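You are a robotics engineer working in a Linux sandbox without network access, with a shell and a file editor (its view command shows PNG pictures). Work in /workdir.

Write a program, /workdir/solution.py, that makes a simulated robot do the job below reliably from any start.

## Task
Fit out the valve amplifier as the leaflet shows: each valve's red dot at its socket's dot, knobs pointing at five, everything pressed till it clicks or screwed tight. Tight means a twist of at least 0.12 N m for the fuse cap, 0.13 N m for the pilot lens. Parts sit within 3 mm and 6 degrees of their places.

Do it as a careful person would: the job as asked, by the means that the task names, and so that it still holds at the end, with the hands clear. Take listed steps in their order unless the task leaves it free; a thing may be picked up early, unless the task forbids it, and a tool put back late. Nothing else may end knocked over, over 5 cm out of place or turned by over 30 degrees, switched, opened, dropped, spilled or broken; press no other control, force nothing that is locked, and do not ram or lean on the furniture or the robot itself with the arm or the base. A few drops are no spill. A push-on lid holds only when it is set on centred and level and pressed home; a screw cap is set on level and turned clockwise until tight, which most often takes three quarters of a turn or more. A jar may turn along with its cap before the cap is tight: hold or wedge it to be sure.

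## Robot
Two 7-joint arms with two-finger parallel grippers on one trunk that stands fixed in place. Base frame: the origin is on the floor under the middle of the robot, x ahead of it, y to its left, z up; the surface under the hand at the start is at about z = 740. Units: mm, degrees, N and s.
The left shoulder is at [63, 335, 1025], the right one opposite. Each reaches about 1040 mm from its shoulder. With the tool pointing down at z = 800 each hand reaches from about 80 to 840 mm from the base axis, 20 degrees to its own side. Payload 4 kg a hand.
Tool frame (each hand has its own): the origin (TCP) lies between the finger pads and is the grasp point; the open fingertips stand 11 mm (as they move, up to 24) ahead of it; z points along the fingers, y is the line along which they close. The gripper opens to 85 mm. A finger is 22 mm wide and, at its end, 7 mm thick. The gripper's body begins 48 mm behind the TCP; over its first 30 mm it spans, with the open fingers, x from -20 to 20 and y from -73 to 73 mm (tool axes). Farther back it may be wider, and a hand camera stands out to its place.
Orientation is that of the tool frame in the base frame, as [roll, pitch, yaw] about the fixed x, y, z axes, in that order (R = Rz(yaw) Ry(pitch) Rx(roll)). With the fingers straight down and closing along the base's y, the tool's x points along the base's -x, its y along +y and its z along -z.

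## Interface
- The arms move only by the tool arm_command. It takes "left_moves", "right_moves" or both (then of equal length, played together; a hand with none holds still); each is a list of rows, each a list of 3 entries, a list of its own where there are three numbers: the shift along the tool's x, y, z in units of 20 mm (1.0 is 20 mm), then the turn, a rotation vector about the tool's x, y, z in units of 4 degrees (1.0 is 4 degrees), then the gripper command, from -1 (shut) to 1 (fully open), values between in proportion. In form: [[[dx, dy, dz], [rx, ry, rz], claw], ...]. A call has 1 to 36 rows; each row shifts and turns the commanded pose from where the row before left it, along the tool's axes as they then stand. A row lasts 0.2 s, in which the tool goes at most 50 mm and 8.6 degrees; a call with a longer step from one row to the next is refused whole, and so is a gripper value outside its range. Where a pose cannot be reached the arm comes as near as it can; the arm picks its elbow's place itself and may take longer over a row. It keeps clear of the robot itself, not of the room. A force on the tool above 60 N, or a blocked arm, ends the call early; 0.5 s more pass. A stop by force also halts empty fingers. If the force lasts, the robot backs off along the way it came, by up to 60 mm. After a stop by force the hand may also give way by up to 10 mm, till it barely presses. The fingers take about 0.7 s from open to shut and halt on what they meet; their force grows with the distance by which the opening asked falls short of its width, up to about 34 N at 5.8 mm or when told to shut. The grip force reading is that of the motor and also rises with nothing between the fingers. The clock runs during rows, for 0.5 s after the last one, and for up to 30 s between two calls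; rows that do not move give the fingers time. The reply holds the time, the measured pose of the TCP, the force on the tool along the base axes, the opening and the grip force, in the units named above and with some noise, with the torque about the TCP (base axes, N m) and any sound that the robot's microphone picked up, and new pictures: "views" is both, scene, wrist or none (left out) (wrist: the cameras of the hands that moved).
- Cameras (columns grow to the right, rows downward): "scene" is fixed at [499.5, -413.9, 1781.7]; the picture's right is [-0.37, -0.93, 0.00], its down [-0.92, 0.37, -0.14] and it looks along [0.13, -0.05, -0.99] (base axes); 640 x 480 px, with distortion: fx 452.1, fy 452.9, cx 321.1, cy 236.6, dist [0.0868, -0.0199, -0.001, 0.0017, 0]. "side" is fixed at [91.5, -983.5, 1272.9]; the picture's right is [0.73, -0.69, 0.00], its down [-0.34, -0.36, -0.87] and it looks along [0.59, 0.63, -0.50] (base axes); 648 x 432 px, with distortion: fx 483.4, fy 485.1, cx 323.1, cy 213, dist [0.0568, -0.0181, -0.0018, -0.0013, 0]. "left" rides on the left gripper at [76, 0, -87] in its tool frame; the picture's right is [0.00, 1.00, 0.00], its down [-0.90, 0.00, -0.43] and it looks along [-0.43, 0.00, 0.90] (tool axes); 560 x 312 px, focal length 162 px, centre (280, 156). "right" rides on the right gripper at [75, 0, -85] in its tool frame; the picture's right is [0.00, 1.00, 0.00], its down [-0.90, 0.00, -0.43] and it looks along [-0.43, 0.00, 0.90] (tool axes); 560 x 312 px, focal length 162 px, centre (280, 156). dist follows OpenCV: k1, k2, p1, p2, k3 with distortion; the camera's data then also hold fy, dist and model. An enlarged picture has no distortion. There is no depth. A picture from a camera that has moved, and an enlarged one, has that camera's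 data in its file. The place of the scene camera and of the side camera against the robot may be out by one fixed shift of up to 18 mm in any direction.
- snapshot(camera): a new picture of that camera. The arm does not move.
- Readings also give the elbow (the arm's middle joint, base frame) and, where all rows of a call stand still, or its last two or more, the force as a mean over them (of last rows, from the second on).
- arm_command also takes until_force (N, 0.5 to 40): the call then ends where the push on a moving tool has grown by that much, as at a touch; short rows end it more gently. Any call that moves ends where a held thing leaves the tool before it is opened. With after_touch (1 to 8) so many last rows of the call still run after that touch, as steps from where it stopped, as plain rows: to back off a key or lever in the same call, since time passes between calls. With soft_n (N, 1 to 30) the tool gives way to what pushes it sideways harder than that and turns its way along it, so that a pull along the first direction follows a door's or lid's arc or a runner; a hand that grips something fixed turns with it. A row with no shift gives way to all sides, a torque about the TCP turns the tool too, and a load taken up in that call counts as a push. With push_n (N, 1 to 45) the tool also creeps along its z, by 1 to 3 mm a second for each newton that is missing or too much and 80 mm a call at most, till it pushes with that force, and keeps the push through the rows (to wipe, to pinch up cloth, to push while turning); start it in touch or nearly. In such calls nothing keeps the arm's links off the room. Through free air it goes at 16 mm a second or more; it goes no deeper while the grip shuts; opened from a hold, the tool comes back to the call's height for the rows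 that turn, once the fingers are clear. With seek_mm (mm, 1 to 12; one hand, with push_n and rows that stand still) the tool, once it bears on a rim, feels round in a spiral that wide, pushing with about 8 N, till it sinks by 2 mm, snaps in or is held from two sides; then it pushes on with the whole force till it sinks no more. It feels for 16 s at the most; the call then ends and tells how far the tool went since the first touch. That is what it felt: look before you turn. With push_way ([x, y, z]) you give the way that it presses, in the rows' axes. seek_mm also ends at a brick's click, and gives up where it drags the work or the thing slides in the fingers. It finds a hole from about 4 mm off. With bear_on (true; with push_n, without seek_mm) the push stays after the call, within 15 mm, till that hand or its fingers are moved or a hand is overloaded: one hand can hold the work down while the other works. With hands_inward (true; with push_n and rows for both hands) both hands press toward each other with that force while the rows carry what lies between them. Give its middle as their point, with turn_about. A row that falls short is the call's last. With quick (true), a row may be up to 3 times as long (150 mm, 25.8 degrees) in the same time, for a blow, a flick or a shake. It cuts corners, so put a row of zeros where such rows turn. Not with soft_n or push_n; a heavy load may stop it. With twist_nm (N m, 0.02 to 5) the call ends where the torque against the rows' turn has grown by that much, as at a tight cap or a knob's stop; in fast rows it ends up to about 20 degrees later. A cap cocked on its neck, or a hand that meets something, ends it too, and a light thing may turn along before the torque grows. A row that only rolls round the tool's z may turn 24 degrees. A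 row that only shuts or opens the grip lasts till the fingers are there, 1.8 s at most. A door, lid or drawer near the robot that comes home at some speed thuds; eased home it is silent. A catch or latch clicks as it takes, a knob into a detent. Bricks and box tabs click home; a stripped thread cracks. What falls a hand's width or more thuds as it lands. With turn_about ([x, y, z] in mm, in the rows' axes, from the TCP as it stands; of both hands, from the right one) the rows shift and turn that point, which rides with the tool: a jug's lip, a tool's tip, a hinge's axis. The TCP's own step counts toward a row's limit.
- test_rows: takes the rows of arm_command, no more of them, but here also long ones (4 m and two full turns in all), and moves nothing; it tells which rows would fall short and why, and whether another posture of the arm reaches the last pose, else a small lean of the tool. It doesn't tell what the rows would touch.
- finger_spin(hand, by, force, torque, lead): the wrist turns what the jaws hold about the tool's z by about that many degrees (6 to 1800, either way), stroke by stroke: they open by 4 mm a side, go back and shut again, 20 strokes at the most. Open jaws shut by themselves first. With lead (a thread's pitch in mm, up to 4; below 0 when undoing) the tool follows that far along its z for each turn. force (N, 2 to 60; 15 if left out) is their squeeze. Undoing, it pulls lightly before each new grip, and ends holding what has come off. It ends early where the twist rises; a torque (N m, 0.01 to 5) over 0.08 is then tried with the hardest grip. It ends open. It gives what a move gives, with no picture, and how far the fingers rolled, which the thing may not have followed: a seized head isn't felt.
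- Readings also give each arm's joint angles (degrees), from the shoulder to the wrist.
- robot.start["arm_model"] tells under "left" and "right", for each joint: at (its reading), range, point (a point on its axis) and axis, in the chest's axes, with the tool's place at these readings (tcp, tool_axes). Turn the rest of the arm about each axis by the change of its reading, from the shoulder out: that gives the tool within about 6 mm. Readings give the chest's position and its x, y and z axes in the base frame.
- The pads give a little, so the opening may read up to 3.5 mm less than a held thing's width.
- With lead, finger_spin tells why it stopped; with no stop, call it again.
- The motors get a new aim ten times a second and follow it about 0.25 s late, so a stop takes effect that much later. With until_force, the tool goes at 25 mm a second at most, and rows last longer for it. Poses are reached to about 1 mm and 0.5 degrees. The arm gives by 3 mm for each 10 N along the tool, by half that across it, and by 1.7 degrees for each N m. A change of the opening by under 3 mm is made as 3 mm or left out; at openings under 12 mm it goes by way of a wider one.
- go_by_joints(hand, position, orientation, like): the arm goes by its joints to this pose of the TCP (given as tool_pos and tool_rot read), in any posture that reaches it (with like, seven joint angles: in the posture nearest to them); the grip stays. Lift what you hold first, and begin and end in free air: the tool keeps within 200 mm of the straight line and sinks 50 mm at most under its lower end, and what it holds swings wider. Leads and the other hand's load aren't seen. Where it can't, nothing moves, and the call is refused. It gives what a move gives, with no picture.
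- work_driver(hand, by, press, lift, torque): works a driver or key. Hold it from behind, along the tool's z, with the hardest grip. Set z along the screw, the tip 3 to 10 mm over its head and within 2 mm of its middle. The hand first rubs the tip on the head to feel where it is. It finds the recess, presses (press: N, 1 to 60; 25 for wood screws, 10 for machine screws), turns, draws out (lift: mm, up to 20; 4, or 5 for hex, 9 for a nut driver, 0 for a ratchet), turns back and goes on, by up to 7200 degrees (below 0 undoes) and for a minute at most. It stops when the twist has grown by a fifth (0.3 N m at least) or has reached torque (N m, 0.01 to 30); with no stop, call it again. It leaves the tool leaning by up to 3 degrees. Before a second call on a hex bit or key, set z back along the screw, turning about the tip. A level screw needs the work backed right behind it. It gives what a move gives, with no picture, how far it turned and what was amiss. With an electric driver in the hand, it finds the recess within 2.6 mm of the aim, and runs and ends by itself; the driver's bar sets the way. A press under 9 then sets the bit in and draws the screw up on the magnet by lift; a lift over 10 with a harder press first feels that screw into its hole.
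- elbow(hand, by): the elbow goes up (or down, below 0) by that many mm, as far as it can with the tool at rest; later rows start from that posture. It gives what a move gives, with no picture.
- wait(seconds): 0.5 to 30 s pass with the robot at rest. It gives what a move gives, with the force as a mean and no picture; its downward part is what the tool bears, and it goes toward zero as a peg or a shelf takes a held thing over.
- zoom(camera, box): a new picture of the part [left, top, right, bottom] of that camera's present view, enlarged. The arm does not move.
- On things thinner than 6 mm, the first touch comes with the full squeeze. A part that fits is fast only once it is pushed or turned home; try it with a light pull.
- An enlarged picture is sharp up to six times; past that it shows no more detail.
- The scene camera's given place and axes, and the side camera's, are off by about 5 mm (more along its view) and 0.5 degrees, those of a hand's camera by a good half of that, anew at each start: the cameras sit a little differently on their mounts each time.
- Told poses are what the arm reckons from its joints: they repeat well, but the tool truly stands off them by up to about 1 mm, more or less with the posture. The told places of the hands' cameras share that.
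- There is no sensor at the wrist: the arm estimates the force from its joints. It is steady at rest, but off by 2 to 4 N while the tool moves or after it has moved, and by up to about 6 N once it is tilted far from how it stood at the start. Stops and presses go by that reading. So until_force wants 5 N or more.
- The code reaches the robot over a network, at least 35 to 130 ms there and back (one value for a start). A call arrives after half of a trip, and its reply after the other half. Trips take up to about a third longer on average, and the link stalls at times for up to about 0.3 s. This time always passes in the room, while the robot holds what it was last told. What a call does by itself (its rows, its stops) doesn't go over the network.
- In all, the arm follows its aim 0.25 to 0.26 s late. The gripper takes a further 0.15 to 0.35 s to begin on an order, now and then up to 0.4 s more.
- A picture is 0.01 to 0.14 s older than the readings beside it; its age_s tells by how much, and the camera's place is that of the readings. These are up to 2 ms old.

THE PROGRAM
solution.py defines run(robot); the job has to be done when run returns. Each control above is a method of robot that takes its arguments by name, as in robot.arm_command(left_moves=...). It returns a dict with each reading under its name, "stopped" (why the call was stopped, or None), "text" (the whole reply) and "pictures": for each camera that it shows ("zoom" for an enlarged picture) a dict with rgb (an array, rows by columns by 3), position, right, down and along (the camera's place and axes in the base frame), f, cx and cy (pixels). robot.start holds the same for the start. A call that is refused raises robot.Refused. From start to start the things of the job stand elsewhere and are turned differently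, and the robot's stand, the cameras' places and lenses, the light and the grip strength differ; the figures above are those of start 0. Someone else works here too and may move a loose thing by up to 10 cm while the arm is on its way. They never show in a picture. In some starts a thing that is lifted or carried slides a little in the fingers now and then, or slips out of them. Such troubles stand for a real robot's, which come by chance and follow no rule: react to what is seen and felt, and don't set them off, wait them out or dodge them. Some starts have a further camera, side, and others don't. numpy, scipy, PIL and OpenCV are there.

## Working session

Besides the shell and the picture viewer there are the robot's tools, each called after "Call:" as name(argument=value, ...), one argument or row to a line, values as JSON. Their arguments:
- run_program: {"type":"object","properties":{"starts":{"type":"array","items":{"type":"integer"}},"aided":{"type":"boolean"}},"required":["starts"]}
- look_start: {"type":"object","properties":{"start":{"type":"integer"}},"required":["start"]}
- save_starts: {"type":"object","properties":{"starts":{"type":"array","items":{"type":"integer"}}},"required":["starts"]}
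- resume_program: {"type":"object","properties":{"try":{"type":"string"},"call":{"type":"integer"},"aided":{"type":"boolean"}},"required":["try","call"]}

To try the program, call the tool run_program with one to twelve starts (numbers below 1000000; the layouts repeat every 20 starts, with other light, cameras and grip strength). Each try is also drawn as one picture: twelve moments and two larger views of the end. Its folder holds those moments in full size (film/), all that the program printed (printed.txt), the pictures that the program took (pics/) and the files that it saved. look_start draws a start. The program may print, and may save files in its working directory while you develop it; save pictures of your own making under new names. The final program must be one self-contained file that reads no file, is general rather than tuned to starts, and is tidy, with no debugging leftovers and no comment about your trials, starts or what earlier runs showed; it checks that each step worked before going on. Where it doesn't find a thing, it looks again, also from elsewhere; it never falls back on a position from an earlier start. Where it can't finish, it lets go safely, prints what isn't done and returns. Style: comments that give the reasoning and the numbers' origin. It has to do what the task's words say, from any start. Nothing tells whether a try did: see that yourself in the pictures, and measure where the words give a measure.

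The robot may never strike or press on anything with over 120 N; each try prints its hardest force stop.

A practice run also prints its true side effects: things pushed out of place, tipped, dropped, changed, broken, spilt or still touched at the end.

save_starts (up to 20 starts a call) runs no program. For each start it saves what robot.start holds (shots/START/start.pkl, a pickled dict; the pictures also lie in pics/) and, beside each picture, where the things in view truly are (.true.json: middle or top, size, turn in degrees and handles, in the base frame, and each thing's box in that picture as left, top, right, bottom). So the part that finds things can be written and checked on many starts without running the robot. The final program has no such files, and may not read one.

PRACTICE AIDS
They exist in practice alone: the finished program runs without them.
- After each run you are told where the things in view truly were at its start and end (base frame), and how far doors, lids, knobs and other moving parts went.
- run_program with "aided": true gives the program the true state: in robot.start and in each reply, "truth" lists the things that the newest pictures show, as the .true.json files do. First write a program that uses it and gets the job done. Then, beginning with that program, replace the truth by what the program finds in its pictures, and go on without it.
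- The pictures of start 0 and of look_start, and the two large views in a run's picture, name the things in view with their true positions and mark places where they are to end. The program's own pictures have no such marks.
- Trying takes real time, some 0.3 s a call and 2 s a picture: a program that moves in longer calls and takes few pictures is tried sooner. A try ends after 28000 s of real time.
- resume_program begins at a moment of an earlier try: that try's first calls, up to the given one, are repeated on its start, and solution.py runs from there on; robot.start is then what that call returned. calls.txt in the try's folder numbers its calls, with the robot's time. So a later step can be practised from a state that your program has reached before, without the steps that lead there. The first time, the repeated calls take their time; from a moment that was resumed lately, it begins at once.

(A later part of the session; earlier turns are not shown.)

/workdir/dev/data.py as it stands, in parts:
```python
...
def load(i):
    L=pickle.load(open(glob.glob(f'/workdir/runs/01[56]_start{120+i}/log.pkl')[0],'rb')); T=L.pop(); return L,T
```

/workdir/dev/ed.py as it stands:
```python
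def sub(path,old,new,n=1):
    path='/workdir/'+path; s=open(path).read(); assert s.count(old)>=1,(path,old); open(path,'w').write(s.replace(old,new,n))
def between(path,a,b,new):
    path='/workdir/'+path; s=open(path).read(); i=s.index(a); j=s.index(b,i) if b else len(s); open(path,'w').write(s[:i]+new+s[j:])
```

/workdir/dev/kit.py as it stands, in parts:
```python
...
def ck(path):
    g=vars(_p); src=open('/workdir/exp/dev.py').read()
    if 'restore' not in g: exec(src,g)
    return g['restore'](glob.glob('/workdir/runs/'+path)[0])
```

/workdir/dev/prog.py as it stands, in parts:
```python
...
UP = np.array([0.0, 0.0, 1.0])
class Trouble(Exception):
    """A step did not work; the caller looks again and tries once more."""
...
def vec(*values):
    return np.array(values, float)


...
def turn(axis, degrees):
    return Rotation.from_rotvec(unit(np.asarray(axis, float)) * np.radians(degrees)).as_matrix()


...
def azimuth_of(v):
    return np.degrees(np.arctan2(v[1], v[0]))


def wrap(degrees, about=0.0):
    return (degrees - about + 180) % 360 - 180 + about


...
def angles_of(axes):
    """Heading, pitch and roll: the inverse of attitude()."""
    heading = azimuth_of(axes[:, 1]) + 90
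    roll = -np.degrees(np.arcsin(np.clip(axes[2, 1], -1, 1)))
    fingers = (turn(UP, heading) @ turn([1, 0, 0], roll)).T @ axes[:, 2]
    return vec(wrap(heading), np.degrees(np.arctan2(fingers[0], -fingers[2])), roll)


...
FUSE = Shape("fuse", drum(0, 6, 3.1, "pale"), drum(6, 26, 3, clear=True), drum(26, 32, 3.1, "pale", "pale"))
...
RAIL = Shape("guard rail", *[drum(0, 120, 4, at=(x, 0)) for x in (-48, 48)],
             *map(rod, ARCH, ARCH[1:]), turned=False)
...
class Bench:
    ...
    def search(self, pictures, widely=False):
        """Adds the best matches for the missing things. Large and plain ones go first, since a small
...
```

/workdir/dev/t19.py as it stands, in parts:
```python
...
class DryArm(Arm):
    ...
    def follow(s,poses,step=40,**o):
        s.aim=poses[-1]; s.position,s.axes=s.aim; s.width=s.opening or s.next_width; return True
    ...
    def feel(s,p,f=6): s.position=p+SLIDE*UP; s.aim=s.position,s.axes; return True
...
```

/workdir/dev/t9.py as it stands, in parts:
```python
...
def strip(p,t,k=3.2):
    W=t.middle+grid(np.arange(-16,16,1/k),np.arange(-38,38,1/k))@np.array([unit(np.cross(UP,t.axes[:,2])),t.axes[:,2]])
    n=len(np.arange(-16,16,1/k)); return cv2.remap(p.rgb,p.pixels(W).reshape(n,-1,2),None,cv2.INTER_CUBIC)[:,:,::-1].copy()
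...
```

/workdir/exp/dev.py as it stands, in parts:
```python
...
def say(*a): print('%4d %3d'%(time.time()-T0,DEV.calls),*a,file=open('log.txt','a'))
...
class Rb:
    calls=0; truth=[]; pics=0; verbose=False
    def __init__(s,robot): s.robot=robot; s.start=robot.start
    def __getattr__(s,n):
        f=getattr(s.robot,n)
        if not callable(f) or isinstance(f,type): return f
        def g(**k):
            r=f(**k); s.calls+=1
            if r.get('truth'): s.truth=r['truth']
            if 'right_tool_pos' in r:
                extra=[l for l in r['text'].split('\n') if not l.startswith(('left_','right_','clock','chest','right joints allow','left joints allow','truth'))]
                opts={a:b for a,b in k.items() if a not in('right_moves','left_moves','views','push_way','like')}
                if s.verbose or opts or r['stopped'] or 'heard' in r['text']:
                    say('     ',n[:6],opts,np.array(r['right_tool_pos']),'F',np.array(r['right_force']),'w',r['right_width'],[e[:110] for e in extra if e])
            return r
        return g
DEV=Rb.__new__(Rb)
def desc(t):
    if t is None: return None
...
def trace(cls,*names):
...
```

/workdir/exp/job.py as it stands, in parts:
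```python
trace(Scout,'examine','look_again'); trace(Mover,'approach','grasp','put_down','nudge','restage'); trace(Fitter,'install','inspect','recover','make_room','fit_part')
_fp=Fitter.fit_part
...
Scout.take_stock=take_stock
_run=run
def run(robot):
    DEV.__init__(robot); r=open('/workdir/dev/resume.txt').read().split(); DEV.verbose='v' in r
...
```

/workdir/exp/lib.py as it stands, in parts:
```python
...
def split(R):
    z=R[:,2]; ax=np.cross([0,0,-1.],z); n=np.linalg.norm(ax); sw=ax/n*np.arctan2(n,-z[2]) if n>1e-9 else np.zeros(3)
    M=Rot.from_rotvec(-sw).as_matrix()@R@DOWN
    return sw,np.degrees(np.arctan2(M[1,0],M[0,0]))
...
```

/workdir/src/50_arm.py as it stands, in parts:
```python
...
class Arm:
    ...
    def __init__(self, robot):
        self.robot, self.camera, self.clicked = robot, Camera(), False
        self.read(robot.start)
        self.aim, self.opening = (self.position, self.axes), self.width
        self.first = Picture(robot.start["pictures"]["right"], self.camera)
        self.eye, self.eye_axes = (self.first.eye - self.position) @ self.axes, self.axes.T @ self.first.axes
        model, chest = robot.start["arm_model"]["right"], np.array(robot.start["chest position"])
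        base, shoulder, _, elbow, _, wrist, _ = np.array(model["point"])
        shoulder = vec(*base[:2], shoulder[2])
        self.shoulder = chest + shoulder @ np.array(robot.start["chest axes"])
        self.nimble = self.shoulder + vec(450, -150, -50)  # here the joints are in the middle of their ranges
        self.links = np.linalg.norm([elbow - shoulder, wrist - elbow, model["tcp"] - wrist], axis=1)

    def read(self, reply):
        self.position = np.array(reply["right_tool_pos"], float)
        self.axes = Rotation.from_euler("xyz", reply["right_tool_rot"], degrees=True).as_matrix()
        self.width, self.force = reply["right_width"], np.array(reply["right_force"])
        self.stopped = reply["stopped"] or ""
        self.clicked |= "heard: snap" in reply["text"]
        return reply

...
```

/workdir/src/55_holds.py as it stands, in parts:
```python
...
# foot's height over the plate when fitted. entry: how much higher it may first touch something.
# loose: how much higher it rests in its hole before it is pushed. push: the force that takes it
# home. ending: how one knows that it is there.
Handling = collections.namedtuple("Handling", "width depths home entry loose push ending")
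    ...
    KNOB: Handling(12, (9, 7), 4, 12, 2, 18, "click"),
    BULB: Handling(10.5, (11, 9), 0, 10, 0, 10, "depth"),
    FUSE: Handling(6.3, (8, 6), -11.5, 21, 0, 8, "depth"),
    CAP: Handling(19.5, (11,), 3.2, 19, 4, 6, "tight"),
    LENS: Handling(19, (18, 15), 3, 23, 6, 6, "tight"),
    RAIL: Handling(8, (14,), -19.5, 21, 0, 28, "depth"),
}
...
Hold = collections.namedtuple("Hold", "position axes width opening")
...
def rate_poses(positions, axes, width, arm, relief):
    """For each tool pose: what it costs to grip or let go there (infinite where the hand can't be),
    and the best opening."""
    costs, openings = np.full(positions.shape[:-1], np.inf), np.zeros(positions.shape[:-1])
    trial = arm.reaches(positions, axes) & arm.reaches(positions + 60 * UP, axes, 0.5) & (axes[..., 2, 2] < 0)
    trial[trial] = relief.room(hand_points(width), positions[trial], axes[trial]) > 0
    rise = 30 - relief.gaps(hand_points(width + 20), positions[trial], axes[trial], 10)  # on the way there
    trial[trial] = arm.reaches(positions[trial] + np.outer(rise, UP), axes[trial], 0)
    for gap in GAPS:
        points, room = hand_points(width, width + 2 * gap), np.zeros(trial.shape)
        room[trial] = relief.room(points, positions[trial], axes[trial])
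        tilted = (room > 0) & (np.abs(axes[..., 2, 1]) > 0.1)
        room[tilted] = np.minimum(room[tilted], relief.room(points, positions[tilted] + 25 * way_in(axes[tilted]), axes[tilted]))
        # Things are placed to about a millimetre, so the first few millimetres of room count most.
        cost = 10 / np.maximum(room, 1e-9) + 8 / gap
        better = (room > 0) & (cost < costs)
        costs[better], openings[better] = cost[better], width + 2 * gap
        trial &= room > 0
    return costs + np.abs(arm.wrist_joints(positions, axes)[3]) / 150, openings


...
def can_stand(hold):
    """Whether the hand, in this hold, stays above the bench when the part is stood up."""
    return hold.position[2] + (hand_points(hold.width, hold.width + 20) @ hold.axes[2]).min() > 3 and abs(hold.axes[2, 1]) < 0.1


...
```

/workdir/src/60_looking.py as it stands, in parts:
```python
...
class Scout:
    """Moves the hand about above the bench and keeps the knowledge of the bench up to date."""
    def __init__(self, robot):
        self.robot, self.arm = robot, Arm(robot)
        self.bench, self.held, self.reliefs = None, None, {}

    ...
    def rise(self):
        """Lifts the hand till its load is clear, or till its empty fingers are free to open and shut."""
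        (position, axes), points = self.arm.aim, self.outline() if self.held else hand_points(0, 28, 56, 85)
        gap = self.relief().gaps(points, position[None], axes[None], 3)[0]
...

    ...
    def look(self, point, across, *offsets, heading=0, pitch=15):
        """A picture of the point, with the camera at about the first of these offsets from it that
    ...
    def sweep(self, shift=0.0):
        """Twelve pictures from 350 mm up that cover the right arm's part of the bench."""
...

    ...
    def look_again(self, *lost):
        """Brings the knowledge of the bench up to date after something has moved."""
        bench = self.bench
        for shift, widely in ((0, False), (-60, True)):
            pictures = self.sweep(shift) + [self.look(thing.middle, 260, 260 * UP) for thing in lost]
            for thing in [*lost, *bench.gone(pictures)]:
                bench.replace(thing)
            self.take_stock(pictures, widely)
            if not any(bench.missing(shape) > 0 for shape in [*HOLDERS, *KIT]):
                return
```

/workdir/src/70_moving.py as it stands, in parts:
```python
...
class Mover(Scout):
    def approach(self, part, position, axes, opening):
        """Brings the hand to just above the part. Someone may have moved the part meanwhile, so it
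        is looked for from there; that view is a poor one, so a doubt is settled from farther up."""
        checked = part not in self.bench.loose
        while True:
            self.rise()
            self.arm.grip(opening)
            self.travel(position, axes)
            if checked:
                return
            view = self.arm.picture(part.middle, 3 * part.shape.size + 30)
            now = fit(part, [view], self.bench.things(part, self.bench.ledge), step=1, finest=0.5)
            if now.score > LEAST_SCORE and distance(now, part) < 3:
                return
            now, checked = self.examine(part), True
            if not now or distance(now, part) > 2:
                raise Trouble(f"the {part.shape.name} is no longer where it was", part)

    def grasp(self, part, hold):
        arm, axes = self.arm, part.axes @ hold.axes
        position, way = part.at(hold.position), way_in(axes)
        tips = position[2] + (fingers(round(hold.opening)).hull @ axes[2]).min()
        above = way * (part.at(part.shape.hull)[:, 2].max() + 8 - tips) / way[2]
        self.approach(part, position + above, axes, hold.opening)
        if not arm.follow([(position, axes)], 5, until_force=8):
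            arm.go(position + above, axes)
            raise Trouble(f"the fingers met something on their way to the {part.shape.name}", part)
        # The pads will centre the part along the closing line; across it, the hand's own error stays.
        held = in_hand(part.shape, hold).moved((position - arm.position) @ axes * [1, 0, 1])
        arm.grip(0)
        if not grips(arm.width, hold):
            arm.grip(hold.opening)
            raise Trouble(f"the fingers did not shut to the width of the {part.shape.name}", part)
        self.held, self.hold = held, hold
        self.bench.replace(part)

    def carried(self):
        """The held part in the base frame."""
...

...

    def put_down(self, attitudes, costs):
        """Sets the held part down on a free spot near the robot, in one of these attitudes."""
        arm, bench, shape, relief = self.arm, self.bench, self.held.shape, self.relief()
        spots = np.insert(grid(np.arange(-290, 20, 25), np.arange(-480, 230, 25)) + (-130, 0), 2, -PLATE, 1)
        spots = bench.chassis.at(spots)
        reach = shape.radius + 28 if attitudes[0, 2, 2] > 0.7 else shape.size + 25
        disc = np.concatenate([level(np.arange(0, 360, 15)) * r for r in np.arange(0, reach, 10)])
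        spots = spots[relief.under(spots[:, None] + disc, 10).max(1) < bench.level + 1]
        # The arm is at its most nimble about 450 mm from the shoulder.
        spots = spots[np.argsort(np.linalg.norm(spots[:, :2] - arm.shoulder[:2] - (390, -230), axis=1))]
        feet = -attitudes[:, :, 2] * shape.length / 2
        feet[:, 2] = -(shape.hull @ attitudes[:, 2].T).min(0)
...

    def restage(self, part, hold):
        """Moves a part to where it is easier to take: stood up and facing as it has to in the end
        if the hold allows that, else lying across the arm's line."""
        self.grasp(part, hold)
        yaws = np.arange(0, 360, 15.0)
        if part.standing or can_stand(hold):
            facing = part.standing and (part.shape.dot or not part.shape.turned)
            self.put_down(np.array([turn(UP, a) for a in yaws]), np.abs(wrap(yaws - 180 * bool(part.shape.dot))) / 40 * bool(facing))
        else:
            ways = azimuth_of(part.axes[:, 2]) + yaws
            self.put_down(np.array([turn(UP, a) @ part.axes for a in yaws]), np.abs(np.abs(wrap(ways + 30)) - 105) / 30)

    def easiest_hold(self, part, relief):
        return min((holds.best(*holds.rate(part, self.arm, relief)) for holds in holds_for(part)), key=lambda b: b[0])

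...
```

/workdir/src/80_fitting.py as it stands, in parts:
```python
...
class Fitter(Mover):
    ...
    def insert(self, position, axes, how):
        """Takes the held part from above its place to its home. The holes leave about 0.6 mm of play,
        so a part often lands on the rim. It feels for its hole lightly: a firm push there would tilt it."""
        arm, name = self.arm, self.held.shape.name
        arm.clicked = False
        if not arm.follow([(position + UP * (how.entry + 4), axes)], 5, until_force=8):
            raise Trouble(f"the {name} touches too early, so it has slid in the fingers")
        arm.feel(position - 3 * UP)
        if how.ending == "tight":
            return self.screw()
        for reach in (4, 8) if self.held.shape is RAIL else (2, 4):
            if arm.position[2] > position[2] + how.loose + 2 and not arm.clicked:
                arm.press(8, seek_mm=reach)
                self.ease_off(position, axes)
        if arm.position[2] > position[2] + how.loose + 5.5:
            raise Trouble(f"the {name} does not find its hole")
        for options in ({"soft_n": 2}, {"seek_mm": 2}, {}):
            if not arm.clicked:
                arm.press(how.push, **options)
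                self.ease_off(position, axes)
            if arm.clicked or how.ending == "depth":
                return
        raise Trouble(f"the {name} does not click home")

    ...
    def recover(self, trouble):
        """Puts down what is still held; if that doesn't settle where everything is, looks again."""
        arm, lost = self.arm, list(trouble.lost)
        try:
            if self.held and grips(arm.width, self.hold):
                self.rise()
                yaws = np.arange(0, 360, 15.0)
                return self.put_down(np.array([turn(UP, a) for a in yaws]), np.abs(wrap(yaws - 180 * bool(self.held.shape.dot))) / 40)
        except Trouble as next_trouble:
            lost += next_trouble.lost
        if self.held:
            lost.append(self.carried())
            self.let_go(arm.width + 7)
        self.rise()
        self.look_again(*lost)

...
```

```bash
cd /workdir && python3 - <<'E'
import json,glob
f=glob.glob('shots/0/pics/*right*.true.json')[0]; d=json.load(open(f)); print(d if isinstance(d,dict) and len(str(d))<300 else (d[:1] if isinstance(d,list) else {k:str(v)[:400] for k,v in d.items()}))
E
grep -n "power valve\|rectifier" runs/038_start165/log.txt | grep -v '> \|exam' | cut -c1-170 | head; sed -n '60,100p' runs/038_start165/log.txt | grep -v 'exam\|approach\|> grasp' | cut -c10-220
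```

```text
{'time_s': '0.0', 'things': "[{'name': 'glass fuse', 'centre': [659.0, -757.0, 760.0], 'size': [6.0, 6.0, 32.0], 'yaw': -74.0, 'tilt': 0, 'foot_top_z': [744.0, 776.0]}, {'name': 'pilot bulb', 'centre': [451.0, -705.0, 752.0], 'size': [10.0, 10.0, 25.0], 'yaw': -8.0, 'tilt': 0, 'foot_top_z': [740.0, 765.0]}, {'name': 'guard rail', 'centre': [805.0, -179.0, 814.0], 'size': [8.0, 105.0, 140.0], 'yaw': 0.0, 'tilt': 0, 'foot_top_z"}
55: 153 146 < inspect rectifier valve [ 795.2 -441.6  838.2] yaw179.6 s0.00 [T  [-0.2 -1.4 -0.2] y-91.0 t0]
66: 168 163 < inspect power valve [ 795.7 -543.3  845.2] yaw-177.6 s0.00 [T  [-0.7 -1.7 -0.2] y-88.0 t0]
87: 211 205 < inspect power valve [ 795.  -492.8  845.2] yaw179.8 s0.00 [T  [-0.  -1.2 -0.2] y-91.0 t0]
      arm_co {'until_force': 8} [ 640.8 -187.3  836.9] F [ 0.2 -0.6  0.9] w 51.2 []
      arm_co {'until_force': 8} [ 790.5 -545.4  900.3] F [ 0.8 -0.2 -1.6] w 31.2 []
      arm_co {'until_force': 6.0} [ 791.2 -545.8  893.1] F [ 0.7 -0.3  0.4] w 31.2 ['stopped in row 7 (right hand): the force on the tool changed by as much as was asked; the commanded pose now l']
      arm_co {'push_n': 30, 'soft_n': 2} [ 791.9 -546.1  883.7] F [-3.8  0.1 27.7] w 31.2 ['heard: snap']
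> inspect power valve [ 795.3 -543.8  845.2] yaw-179.9 s0.00 [T  [-0.3 -1.2 -0.2] y-88.0 t0]
< inspect power valve [ 795.7 -543.3  845.2] yaw-177.6 s0.00 [T  [-0.7 -1.7 -0.2] y-88.0 t0]
< install True
> fit_part power valve [ 795.1 -492.8  845.2] yaw-179.9 s0.00
> restage power valve [ 480.4 -315.9  756.9] L85 s1.05 [T  [ 0.6  0.9 -0.9] y-3.0 t92] ([-13.9   0.   62.3], A[ 0. 62.  0.], 31, 51.00)
      arm_co {'until_force': 8} [ 481.8 -302.9  770.3] F [-0.4 -1.1 -0.1] w 50.9 []
> put_down arr arr
      arm_co {'until_force': 5} [ 530.3 -534.7  802. ] F [0.4 0.4 0.1] w 31.7 ['stopped in row 18 (right hand): the force on the tool changed by as much as was asked; the commanded pose now ']
> install power valve [ 519.1 -546.   789.9] yaw-21.4 s1.00 [T  [ 0.9 -1.   0.1] y68.0 t0] ([ 1.8 -4.4 88.7], A[-67.5 -20.   -0. ], 31, 51.00) power valve [ 795.1 -492.8  845.2] yaw-179.9 s0.00
      arm_co {'until_force': 8} [ 519.  -550.8  829.4] F [-1.5 -0.4  1.2] w 51.2 []
      arm_co {'until_force': 8} [ 793.4 -488.2  901.5] F [-0.8  0.   1.3] w 30.4 []
      arm_co {'until_force': 6.0} [ 793.1 -488.1  893.1] F [-1.  -0.1  2.1] w 30.4 ['stopped in row 9 (right hand): the force on the tool changed by as much as was asked; the commanded pose now l']
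      arm_co {'push_n': 30, 'soft_n': 2} [ 793.1 -488.1  883.8] F [-4.8  1.  28.4] w 30.4 ['heard: snap']
> inspect power valve [ 795.1 -492.8  845.2] yaw-179.9 s0.00 [T  [-0.1 -1.2 -0.2] y-91.0 t0]
< inspect power valve [ 795.  -492.8  845.2] yaw179.8 s0.00 [T  [-0.  -1.2 -0.2] y-91.0 t0]
< install True
> fit_part preamp valve [ 734.1 -469.   822.9] yaw-179.9 s0.00
> install preamp valve [ 644.6 -244.7  781.9] yaw-134.6 s0.85 [T  [ 0.4 -0.3  0.1] y-45.0 t0] ([ 0.   0.  52.3], A[157.5   0.    0. ], 21, 41.00) preamp valve [ 734.1 -469.   822.9] yaw-179.9 s0.00
      arm_co {'until_force': 8} [ 645.3 -244.7  806.3] F [-1.3  0.2  0.2] w 40.8 []
      arm_co {'until_force': 8} [ 735.8 -469.3  865.8] F [1.1 0.7 0.6] w 20.0 []
      arm_co {'until_force': 6.0} [ 735.3 -469.4  853.6] F [ 0.2 -1.9  1.3] w 20.0 ['stopped in row 10 (right hand): the force on the tool changed by as much as was asked; the commanded pose now ']
      arm_co {'push_n': 22, 'soft_n': 2} [ 734.8 -469.5  847.4] F [-1.6 -2.1 21.2] w 20.0 ['heard: snap']
> inspect preamp valve [ 734.1 -469.   822.9] yaw-179.9 s0.00 [T  [ 0.9 -1.   0.1] y-90.0 t1]
< inspect preamp valve [ 733.5 -469.   822.9] yaw179.8 s0.00 [T  [ 1.5 -1.   0.1] y-90.0 t1]
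< install True
> fit_part preamp valve [ 734.2 -521.   822.9] yaw-179.9 s0.00
```

```bash
cd /workdir/dev && python3 - <<'E'
from ed import *
sub('src/55_holds.py','''# loose: how much higher it rests in its hole before it is pushed. push''','''# loose: how much higher it may rest when it is in its hole. push''')
sub('src/55_holds.py','BULB: Handling(10.5, (11, 9), 0, 10, 0,','BULB: Handling(10.5, (11, 9), 0, 10, 1,')
sub('src/55_holds.py','-11.5, 21, 0, 8,','-11.5, 21, 11, 8,')
sub('src/55_holds.py','-19.5, 21, 0, 28,','-19.5, 21, 12, 28,')
between('src/80_fitting.py','        if not arm.follow([(position + UP * (how.entry + 4)','        if how.ending == "tight"','''        if arm.follow([(position + UP * (how.entry + 4), axes)], 5, until_force=8):
            arm.feel(position - 3 * UP)
        elif self.held.shape not in (RAIL, FUSE):  # those two would not stand on the bench to be taken afresh
            raise Trouble(f"the {name} touches too early, so it has slid in the fingers")
''')
sub('src/80_fitting.py','for reach in (4, 8) if self.held.shape is RAIL else (2, 4):','for reach in (4, 8, 12) if self.held.shape is RAIL else (2, 4):')
# put_down picks the attitudes itself
between('src/70_moving.py','    def put_down(','        spots = np.insert','''    def put_down(self):
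        """Sets the held part down on a free spot near the robot: stood up and facing as it has to in
        the end if the hold allows that, else lying across the arm's line."""
        arm, bench, shape, relief = self.arm, self.bench, self.held.shape, self.relief()
        yaws = np.arange(0, 360, 15.0)
        if self.taken.standing or can_stand(self.hold):
            attitudes = np.array([turn(UP, a) for a in yaws])
            costs = np.abs(wrap(yaws - 180 * bool(shape.dot))) / 40 * bool(self.taken.standing and (shape.dot or not shape.turned))
        else:
            attitudes = np.array([turn(UP, a) @ self.taken.axes for a in yaws])
            costs = np.abs(np.abs(wrap(azimuth_of(self.taken.axes[:, 2]) + yaws + 30)) - 105) / 30
''')
between('src/70_moving.py','    def restage(','    def easiest_hold','''    def restage(self, part, hold):
        """Moves a part to where it is easier to take."""
        self.grasp(part, hold)
        self.put_down()

''')
sub('src/70_moving.py','self.held, self.hold = held, hold','self.held, self.hold, self.taken = held, hold, part')
sub('src/60_looking.py','self.bench, self.held, self.reliefs = None, None, {}','self.bench, self.reliefs = None, {}\n        self.held = self.hold = self.taken = None  # the part in the tool\'s frame, the hold, the part as it was found')
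between('src/80_fitting.py','                self.rise()\n                yaws','        except Trouble as next','''                return self.put_down()
''')
between('src/60_looking.py','        for shift, widely in','            for thing in [*lost','''        for shift, widely in ((None, False), (0, False), (-60, True))[not lost:]:
            pictures = [self.look(thing.middle, 300, 300 * UP) for thing in lost] + (self.sweep(shift) if shift is not None else [])
''')
# shun poses that failed
sub('src/50_arm.py','        self.read(robot.start)\n','        self.shunned = []  # poses at which a grip has failed\n        self.read(robot.start)\n')
sub('src/55_holds.py','''    return costs + np.abs(arm.wrist''','''    for position, shunned_axes in arm.shunned:
        costs += 6 * (np.linalg.norm(positions - position, axis=-1) < 8) * (np.sum(axes * shunned_axes, (-2, -1)) > 2.9)
    return costs + np.abs(arm.wrist''')
sub('src/70_moving.py','''        self.approach(part, position + above, axes, hold.opening)
''','''        arm.shunned.append((position, axes))  # till it has worked
        self.approach(part, position + above, axes, hold.opening)
''')
sub('src/70_moving.py','''        self.held, self.hold, self.taken''','''        arm.shunned.pop()
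        self.held, self.hold, self.taken''')

sub('exp/dev.py',"            if r.get('truth'): s.truth=r['truth']\n","""            if r.get('truth'):
                s.truth=r['truth']
                for x in s.truth:
                    m=[o for o in s.known if o['name']==x['name'] and np.linalg.norm(vec(*o['centre'])-x['centre'])<18]
                    if m:
                        o=m[0]
                        if np.linalg.norm(vec(*o['centre'])-x['centre'])>1.5 or abs(o['tilt']-x['tilt'])>=3 or (x['tilt']<45 and x['name'][-4:] in('alve','knob','rail') and abs(wrap(o['yaw']-x['yaw']))>=3):
                            say('MOVED',x['name'],o['centre'],o['yaw'],o['tilt'],'->',x['centre'],x['yaw'],x['tilt']); o.update(x)
                    else: s.known.append(dict(x))
""")
sub('exp/dev.py',"calls=0; truth=[];","calls=0; truth=[]; known=[];")
sub('exp/job.py',"_run=run\n","""def spy(s):
    if not DEV.truth or not s.held: return
    DEV.snapshot(camera='right'); c=s.carried(); T=[x for x in DEV.truth if x['name'][-4:]==c.shape.name[-4:] and np.linalg.norm(vec(*x['centre'])-c.middle)<40]
    say('INHAND',c.shape.name,'A',angles_of(s.arm.axes),'w',s.arm.width,[(vec(*x['centre'])-c.middle,x['yaw'],x['tilt']) for x in T],'yaw %.0f'%c.yaw)
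    DEV.known[:]=[o for o in DEV.known if np.linalg.norm(vec(*o['centre'])-c.middle)>40 or o['name'][-4:]!=c.shape.name[-4:]]
_tv=Scout.travel
def travel(s,*a): _tv(s,*a); spy(s)
Scout.travel=travel
_run=run
""")
sub('exp/job.py',"trace(Scout,'examine','look_again'); trace(Mover,'approach','grasp','put_down','nudge','restage')","trace(Scout,'examine','look_again'); trace(Mover,'grasp','put_down','nudge','restage')")
E
cd .. && ./mk.sh dev job && cd dev && OMP_NUM_THREADS=1 python3 t19.py -q 9 && cat > ../lg.sh <<'E'
#!/bin/bash
# lg.sh RUNPREFIX [from] [n] ; G=extra grep -v pattern ; P=only lines matching
for r in runs/$1*; do echo "== $r"; sed -n '/STOCK/,$p' $r/log.txt | grep -v '8} .*\[\]$\|> inspect\|DONE\|> exam\|> approach\|> grasp\|> put_down\|< install'"${G:+\\|$G}" | grep "${P:-.}" | sed "s/stopped in row [0-9]* (right hand): the force on the tool changed by as much as was asked[^']*/TOUCH/; s/stopped in row 10 (right hand): it sank[^']*/SANK/; s/the right tool went since the first touch:/went/; s/ valve//g; s/Hold(.*//; s/ s0.00//g; s/arm_co //; s/array//g; s/'//g; s/  */ /g; s/\[ /[/g; s/ \]/]/g; s/^ *[0-9]* //" | cut -c1-${W:-200} | tail -n +${2:-1} | head -${3:-80}; done
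E
```

```text
== layout 9 {}
   nudge preamp valve [ 718. -291.] L  c9.3 [-124.   -2.   -0.] [ 91.   0. -12.] rolled=False
   moves 16 22s
```

Call:
run_program(
  starts=[164,167,168,169],
  aided=true,
)

```text
start 164: the program ran to its end; ended at 2016 s after 902 calls; force stops 0; side effects: none; picture: runs/039_start164/film.png
truly, at the start (base frame, mm): glass fuse middle [700.0, -715.0, 760.0], turned -111.0 degrees; pilot bulb middle [425.0, -678.0, 752.0], turned 1.0 degrees; guard rail middle [805.0, -217.0, 814.0], turned -2.0 degrees; guard rail middle [853.0, -219.0, 814.0], turned -2.0 degrees; rectifier valve middle [657.0, -126.0, 756.0], turned 93.0 degrees; power valve middle [645.0, -189.0, 798.0], turned -130.0 degrees; power valve middle [383.0, -274.0, 756.0], turned -48.0 degrees; preamp valve middle [746.0, -220.0, 750.0], turned -178.0 degrees; shield can middle [582.0, -450.0, 754.0], turned -128.0 degrees; preamp valve middle [627.0, -293.0, 750.0], turned -98.0 degrees; shield can middle [479.0, -217.0, 754.0], turned -10.0 degrees; preamp valve middle [485.0, -271.0, 750.0], turned -112.0 degrees; shield can middle [569.0, -369.0, 754.0], turned -154.0 degrees; pointer knob middle [532.0, -572.0, 750.0], turned 67.0 degrees; pointer knob middle [562.0, -520.0, 750.0], turned -91.0 degrees; pointer knob middle [505.0, -680.0, 750.0], turned 29.0 degrees
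truly, at the end (base frame, mm): pilot bulb middle [678.0, -389.0, 806.0], turned 46.0 degrees; guard rail middle [805.0, -217.0, 814.0], turned -2.0 degrees; guard rail middle [853.0, -219.0, 814.0], turned -2.0 degrees; rectifier valve middle [795.0, -443.0, 838.0], turned -89.0 degrees; power valve middle [795.0, -545.0, 845.0], turned -94.0 degrees; power valve middle [795.0, -494.0, 845.0], turned -90.0 degrees; preamp valve middle [735.0, -522.0, 823.0], turned -91.0 degrees; shield can middle [734.0, -522.0, 826.0], turned 32.0 degrees; preamp valve middle [734.0, -574.0, 823.0], turned -90.0 degrees; shield can middle [734.0, -470.0, 826.0], turned 48.0 degrees; preamp valve middle [734.0, -470.0, 823.0], turned -90.0 degrees; shield can middle [734.0, -574.0, 826.0], turned -61.0 degrees; pointer knob middle [551.0, -535.0, 750.0], turned 20.0 degrees; pointer knob middle [677.0, -460.0, 808.0], turned -90.0 degrees; pointer knob middle [677.0, -525.0, 808.0], turned -90.0 degrees; fuse cap middle [728.0, -390.0, 807.0], turned -95.0 degrees
Stopped: the knob could not be fitted. Not fitted: knob, guard rail, guard rail.

start 167: the program ran to its end; ended at 1641 s after 696 calls; force stops 0; side effects: none; picture: runs/039_start167/film.png
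truly, at the start (base frame, mm): pilot bulb middle [721.0, -790.0, 752.0], turned 146.0 degrees; guard rail middle [788.0, -178.0, 814.0], turned 7.0 degrees; guard rail middle [836.0, -172.0, 814.0], turned 7.0 degrees; rectifier valve middle [705.0, -189.0, 791.0], turned -65.0 degrees; power valve middle [659.0, -125.0, 756.0], turned -51.0 degrees; power valve middle [528.0, -120.0, 756.0], turned 77.0 degrees; preamp valve middle [714.0, -297.0, 750.0], turned -85.0 degrees; shield can middle [578.0, -396.0, 754.0], turned -102.0 degrees; preamp valve middle [645.0, -245.0, 782.0], turned -45.0 degrees; shield can middle [376.0, -248.0, 754.0], turned 74.0 degrees; preamp valve middle [593.0, -321.0, 750.0], turned -110.0 degrees; shield can middle [493.0, -336.0, 754.0], turned -48.0 degrees; pointer knob middle [487.0, -476.0, 750.0], turned 22.0 degrees; pointer knob middle [576.0, -626.0, 750.0], turned 57.0 degrees; pointer knob middle [492.0, -534.0, 750.0], turned -139.0 degrees; fuse cap middle [612.0, -502.0, 750.0], turned 149.0 degrees
truly, at the end (base frame, mm): pilot bulb middle [679.0, -390.0, 806.0], turned 177.0 degrees; guard rail middle [741.0, -657.0, 844.0], turned -90.0 degrees; guard rail middle [740.0, -320.0, 844.0], turned -90.0 degrees; rectifier valve middle [795.0, -443.0, 838.0], turned -90.0 degrees; power valve middle [795.0, -494.0, 845.0], turned -89.0 degrees; power valve middle [795.0, -545.0, 845.0], turned -90.0 degrees; preamp valve middle [734.0, -574.0, 823.0], turned -89.0 degrees; shield can middle [734.0, -574.0, 826.0], turned -54.0 degrees; preamp valve middle [735.0, -470.0, 823.0], turned -92.0 degrees; shield can middle [734.0, -470.0, 826.0], turned 43.0 degrees; preamp valve middle [734.0, -522.0, 823.0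], turned -90.0 degrees; shield can middle [734.0, -522.0, 826.0], turned 28.0 degrees; pointer knob middle [677.0, -525.0, 808.0], turned -90.0 degrees; pointer knob middle [677.0, -590.0, 808.0], turned -90.0 degrees; pointer knob middle [677.0, -460.0, 808.0], turned -90.0 degrees; fuse cap middle [728.0, -390.0, 807.0], turned 166.0 degrees

start 168: the program ran to its end; ended at 2141 s after 943 calls; force stops 0; side effects: none; picture: runs/039_start168/film.png
truly, at the start (base frame, mm): pilot bulb middle [621.0, -684.0, 752.0], turned 72.0 degrees; guard rail middle [779.0, -192.0, 814.0], turned -7.0 degrees; guard rail middle [827.0, -199.0, 814.0], turned -7.0 degrees; rectifier valve middle [671.0, -72.0, 756.0], turned 90.0 degrees; power valve middle [668.0, -127.0, 756.0], turned 121.0 degrees; power valve middle [499.0, -121.0, 756.0], turned -82.0 degrees; preamp valve middle [705.0, -245.0, 782.0], turned -120.0 degrees; shield can middle [429.0, -299.0, 754.0], turned -86.0 degrees; preamp valve middle [644.0, -287.0, 750.0], turned 81.0 degrees; shield can middle [535.0, -343.0, 754.0], turned -120.0 degrees; preamp valve middle [540.0, -210.0, 750.0], turned 3.0 degrees; shield can middle [573.0, -635.0, 754.0], turned 142.0 degrees; pointer knob middle [530.0, -421.0, 750.0], turned 148.0 degrees; pointer knob middle [582.0, -508.0, 750.0], turned -127.0 degrees; pointer knob middle [515.0, -560.0, 750.0], turned -169.0 degrees; fuse cap middle [787.0, -865.0, 750.0], turned -83.0 degrees
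truly, at the end (base frame, mm): pilot bulb middle [678.0, -389.0, 806.0], turned 56.0 degrees; guard rail middle [741.0, -657.0, 844.0], turned -90.0 degrees; guard rail middle [741.0, -324.0, 844.0], turned -90.0 degrees; rectifier valve middle [795.0, -443.0, 838.0], turned -90.0 degrees; power valve middle [795.0, -494.0, 845.0], turned -90.0 degrees; power valve middle [795.0, -545.0, 845.0], turned -89.0 degrees; preamp valve middle [734.0, -470.0, 823.0], turned -90.0 degrees; shield can middle [734.0, -470.0, 826.0], turned 42.0 degrees; preamp valve middle [734.0, -574.0, 823.0], turned -90.0 degrees; shield can middle [734.0, -522.0, 826.0], turned 76.0 degrees; preamp valve middle [734.0, -522.0, 823.0], turned -90.0 degrees; shield can middle [734.0, -574.0, 826.0], turned -45.0 degrees; pointer knob middle [677.0, -590.0, 808.0], turned -90.0 degrees; pointer knob middle [677.0, -460.0, 808.0], turned -90.0 degrees; pointer knob middle [677.0, -525.0, 808.0], turned -90.0 degrees; fuse cap middle [728.0, -390.0, 807.0], turned 32.0 degrees

start 169: the program ran to its end; ended at 3079 s after 1548 calls; force stops 0; side effects: none; picture: runs/039_start169/film.png
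truly, at the start (base frame, mm): glass fuse middle [719.0, -710.0, 760.0], turned -101.0 degrees; pilot bulb middle [526.0, -681.0, 752.0], turned 94.0 degrees; guard rail middle [788.0, -200.0, 814.0], turned 3.0 degrees; guard rail middle [836.0, -197.0, 814.0], turned 3.0 degrees; rectifier valve middle [688.0, -116.0, 756.0], turned 58.0 degrees; power valve middle [645.0, -189.0, 798.0], turned -130.0 degrees; power valve middle [431.0, -231.0, 756.0], turned 131.0 degrees; preamp valve middle [717.0, -291.0, 750.0], turned -92.0 degrees; shield can middle [536.0, -462.0, 754.0], turned 17.0 degrees; preamp valve middle [652.0, -292.0, 750.0], turned -108.0 degrees; shield can middle [447.0, -457.0, 754.0], turned 82.0 degrees; preamp valve middle [527.0, -304.0, 750.0], turned -7.0 degrees; shield can middle [591.0, -392.0, 754.0], turned 43.0 degrees; pointer knob middle [481.0, -593.0, 750.0], turned -31.0 degrees; pointer knob middle [539.0, -609.0, 750.0], turned -177.0 degrees; pointer knob middle [555.0, -545.0, 750.0], turned 39.0 degrees
truly, at the end (base frame, mm): glass fuse middle [728.0, -389.0, 798.0], turned -71.0 degrees; pilot bulb middle [678.0, -390.0, 806.0], turned 124.0 degrees; guard rail middle [740.0, -657.0, 844.0], turned -90.0 degrees; guard rail middle [739.0, -234.0, 758.0], turned -25.0 degrees; rectifier valve middle [795.0, -443.0, 838.0], turned -90.0 degrees; power valve middle [795.0, -545.0, 845.0], turned -90.0 degrees; power valve middle [795.0, -494.0, 845.0], turned -90.0 degrees; shield can middle [734.0, -522.0, 826.0], turned 46.0 degrees; preamp valve middle [734.0, -574.0, 823.0], turned -90.0 degrees; shield can middle [734.0, -470.0, 826.0], turned -76.0 degrees; preamp valve middle [735.0, -470.0, 823.0],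 turned -90.0 degrees; shield can middle [734.0, -574.0, 826.0], turned -42.0 degrees; pointer knob middle [677.0, -525.0, 808.0], turned -90.0 degrees; pointer knob middle [677.0, -460.0, 808.0], turned -90.0 degrees; pointer knob middle [677.0, -590.0, 808.0], turned -90.0 degrees; fuse cap middle [728.0, -390.0, 807.0], turned 121.0 degrees
Stopped: the guard rail could not be fitted. Not fitted: guard rail.
```

```bash
cd /workdir; for r in runs/039*; do tail -1 $r/log.txt | cut -c1-12; done; P='!\|STOCK\|nudge\|go_by\|CRASH' W=150 ./lg.sh 039 1 32
```

```text
 940 901 ! f
 889 695 < i
1023 942 < i
1466 1547 ! 
== runs/039_start164
114 STOCK missing {}
296 > nudge preamp [744.7 -220.3 750.9] L-92 s1.05 [T [1.3 0.3 -0.9] y-178.0 t91] (8.79, preamp [747.8 -100.4 750.9] L-92, [746.6 -258.1 771.1], A[178
313 STOCK missing {}
384 > nudge preamp [626.3 -293.6 750.9] L-10 s1.06 [T [0.7 0.6 -0.9] y-98.0 t91] (1.41, preamp [656.3 -293.7 750.9] L-0, [582.7 -289. 768.4], A[-0. 0.
400 STOCK missing {}
696 ! install stopped in row 11 (right hand): the held thing left the tool; the commanded pose is now the measured one
702 STOCK missing {}
708 ! grasp the knob is no longer where it was
708 ! install the knob is no longer where it was
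713 STOCK missing {}
720 ! grasp the fingers did not shut to the width of the knob
720 ! install the fingers did not shut to the width of the knob
726 STOCK missing {}
749 ! grasp the fingers did not shut to the width of the knob
749 ! install the fingers did not shut to the width of the knob
755 STOCK missing {}
762 ! grasp the fingers did not shut to the width of the knob
762 ! install the fingers did not shut to the width of the knob
768 STOCK missing {}
775 ! grasp the fingers did not shut to the width of the knob
775 ! install the fingers did not shut to the width of the knob
781 STOCK missing {}
788 ! grasp the fingers did not shut to the width of the knob
788 ! install the fingers did not shut to the width of the knob
794 STOCK missing {}
806 ! grasp the fingers did not shut to the width of the knob
806 ! install the fingers did not shut to the width of the knob
812 STOCK missing {}
819 ! grasp the fingers did not shut to the width of the knob
819 ! restage the fingers did not shut to the width of the knob
825 STOCK missing {}
831 ! grasp the knob is no longer where it was
== runs/039_start167
111 STOCK missing {}
453 ! grasp the shield can is no longer where it was
453 ! restage the shield can is no longer where it was
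464 STOCK missing {}
== runs/039_start168
113 STOCK missing {}
113 > nudge rectifier [671.7 -72.3 756.] L-180 s1.21 [T [-0.7 0.3 -0.] y90.0 t93] (1.98, rectifier [726.7 -72.2 756.] L-180, [613.7 -72.5 767.9], A[0.
128 STOCK missing {}
290 ! install the power touches too early, so it has slid in the fingers
301 ! put_down the power did not stay where it was put
309 STOCK missing {}
334 ! put_down the power did not stay where it was put
334 ! restage the power did not stay where it was put
344 STOCK missing {}
494 > nudge preamp [644.4 -286.3 750.4] L166 s1.28 [T [-0.4 -0.7 -0.4] y81.0 t91] (2.21, preamp [614.4 -286.3 750.4] L180, [685. -287.9 769.7], A[-90.
509 STOCK missing {}
509 > nudge preamp [612.4 -288.1 750.4] L163 s1.25 [T [-0.4 -0.9 -0.4] y76.0 t91] (1.87, preamp [609.4 -298.1 750.4] L163 [T [2.6 9.1 -0.4] y76.0 t91]
524 STOCK missing {}
678 ! grasp the fingers did not shut to the width of the shield can
678 ! restage the fingers did not shut to the width of the shield can
690 STOCK missing {}
== runs/039_start169
109 STOCK missing {}
281 > nudge preamp [716.6 -290.1 750.9] L-179 s1.20 [T [0.4 -0.9 -0.9] y-92.0 t91] (9.13, preamp [596.7 -293.2 750.9] L-179, [755. -285.1 769.5], A[91
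310 STOCK missing {}
708 ! install the guard rail is not in its place
710 STOCK missing {rail stand: 1, guard rail: 1}
738 STOCK missing {rail stand: 1, guard rail: 1}
756 go_by_ {hand: right, position: [488.87395698535784, -659.8, 997.1595769860077], orientation: [180.0, -14.999999999999996, 0.0]} [488.3 -659.5 996.
785 STOCK missing {guard rail: 1}
811 STOCK missing {rail stand: 1, guard rail: 1}
826 go_by_ {hand: right, position: [488.87395698535784, -659.8, 997.1595769860077], orientation: [180.0, -14.999999999999996, 0.0]} [488.9 -659.8 996.
855 STOCK missing {guard rail: 1}
881 STOCK missing {guard rail: 1}
896 go_by_ {hand: right, position: [488.87395698535784, -659.8, 997.1747963012808], orientation: [180.0, -14.999999999999996, 0.0]} [488.4 -659.3 996.
925 STOCK missing {guard rail: 1}
950 STOCK missing {guard rail: 1}
965 go_by_ {hand: right, position: [488.87395698535784, -659.8, 997.171350487047], orientation: [180.0, -14.999999999999996, 0.0]} [488.6 -659.5 997.6
994 STOCK missing {guard rail: 1}
1018 STOCK missing {guard rail: 1}
1033 go_by_ {hand: right, position: [488.87395698535784, -659.8, 997.1696532835667], orientation: [180.0, -14.999999999999996, 0.0]} [488.6 -659.1 996
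1062 STOCK missing {guard rail: 1}
1087 STOCK missing {guard rail: 1}
1102 go_by_ {hand: right, position: [488.87395698535784, -659.8, 997.1607201084639], orientation: [180.0, -14.999999999999996, 0.0]} [489.3 -659.8 996
1131 STOCK missing {guard rail: 1}
1157 STOCK missing {guard rail: 1}
1172 go_by_ {hand: right, position: [488.87395698535784, -659.8, 997.1595769860077], orientation: [180.0, -14.999999999999996, 0.0]} [488.5 -659.5 997
1201 STOCK missing {guard rail: 1}
1227 STOCK missing {guard rail: 1}
1242 go_by_ {hand: right, position: [488.87395698535784, -659.8, 997.1595769860077], orientation: [180.0, -14.999999999999996, 0.0]} [489.2 -659.5 996
1271 STOCK missing {guard rail: 1}
1296 STOCK missing {guard rail: 1}
1311 go_by_ {hand: right, position: [488.87395698535784, -659.8, 997.161881737047], orientation: [180.0, -14.999999999999996, 0.0]} [488.6 -659.9 996.
1340 STOCK missing {guard rail: 1}
```

```bash
cd /workdir && python3 - <<'E'
import re,glob
for r in sorted(glob.glob('runs/039*')):
    for l in open(r+'/log.txt'):
        if 'INHAND' in l:
            m=re.search(r'array\(\[(.*?)\]\), (\S+), (\d+)\)',l)
            if not m: print(r[-3:],l[5:140].strip()); continue
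            d=[float(x) for x in m[1].split(',')]
            if max(map(abs,d))>2.5 or 3<int(m[3])<80: print(r[-3:],re.sub(r' +',' ',l[5:170].strip()))
E
```

```text
164 620 INHAND pilot lens A [-100.7    9.9   -0.1] w 20.8 [] yaw 124
164 635 INHAND pilot lens A [-149.8   62.1   -0. ] w 20.0 [] yaw -150
164 650 INHAND pilot lens A [-0.5  0.1 -0.1] w 18.8 [] yaw -121
164 666 INHAND fuse cap A [-0.1  0.1  0. ] w 20.0 [] yaw 45
164 734 INHAND knob A [-179.8 -16.2 0.2] w 12.0 [(array([ 2.6, 0.3, -1. ]), -90.0, 1)] yaw 0
167 550 INHAND pilot lens A [75.1 61.9 -0.2] w 20.5 [] yaw 75
167 563 INHAND pilot lens A [ 0.   0.  -0.1] w 18.9 [] yaw 105
167 578 INHAND fuse cap A [-0.1 -0.1 -0.1] w 19.1 [] yaw 15
168 138 INHAND rectifier valve A [75.1 70.1 0. ] w 32.3 [(array([0.4, 4. , 0.1]), -4.0, 3)] yaw 75
168 289 INHAND power valve A [112.4 -20.1 -0. ] w 29.3 [(array([ 1.2, 2.2, -22.3]), -90.0, 10)] yaw 180
168 293 INHAND power valve A [ 97.5 -19.7 -0. ] w 29.3 [(array([ 1.7, 3. , -22.1]), -105.0, 12)] yaw 165
168 442 INHAND preamp valve A [-14.1 -0.1 -1. ] w 56.0 [(array([ 0.1, -0. , 4.2]), -14.0, 90)] yaw -110
168 770 INHAND pilot lens A [-99.9  -0.3  -0.2] w 20.9 [] yaw 114
168 784 INHAND pilot lens A [74.9 61.9  0.1] w 20.4 [] yaw 75
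168 797 INHAND pilot lens A [-0.2  0.2 -0.1] w 18.8 [] yaw 105
168 832 INHAND fuse cap A [-0.1 -0.1  0.3] w 19.6 [] yaw -60
168 887 INHAND knob A [-0.4 -0.1 0. ] w 12.0 [(array([ 4.1, -0.3, 0.7]), -90.0, 4)] yaw -0
168 932 INHAND guard rail A [-0.2 25.8 -1.9] w 8.0 [(array([ 1. , -2. , -4.3]), -90.0, 2)] yaw 180
169 565 INHAND pilot lens A [-149.8   62.     0.1] w 20.0 [] yaw -150
169 580 INHAND pilot lens A [-0.2  0.2  0.2] w 18.8 [] yaw -120
169 596 INHAND fuse cap A [ 0.   0.2 -0. ] w 20.0 [] yaw 15
```

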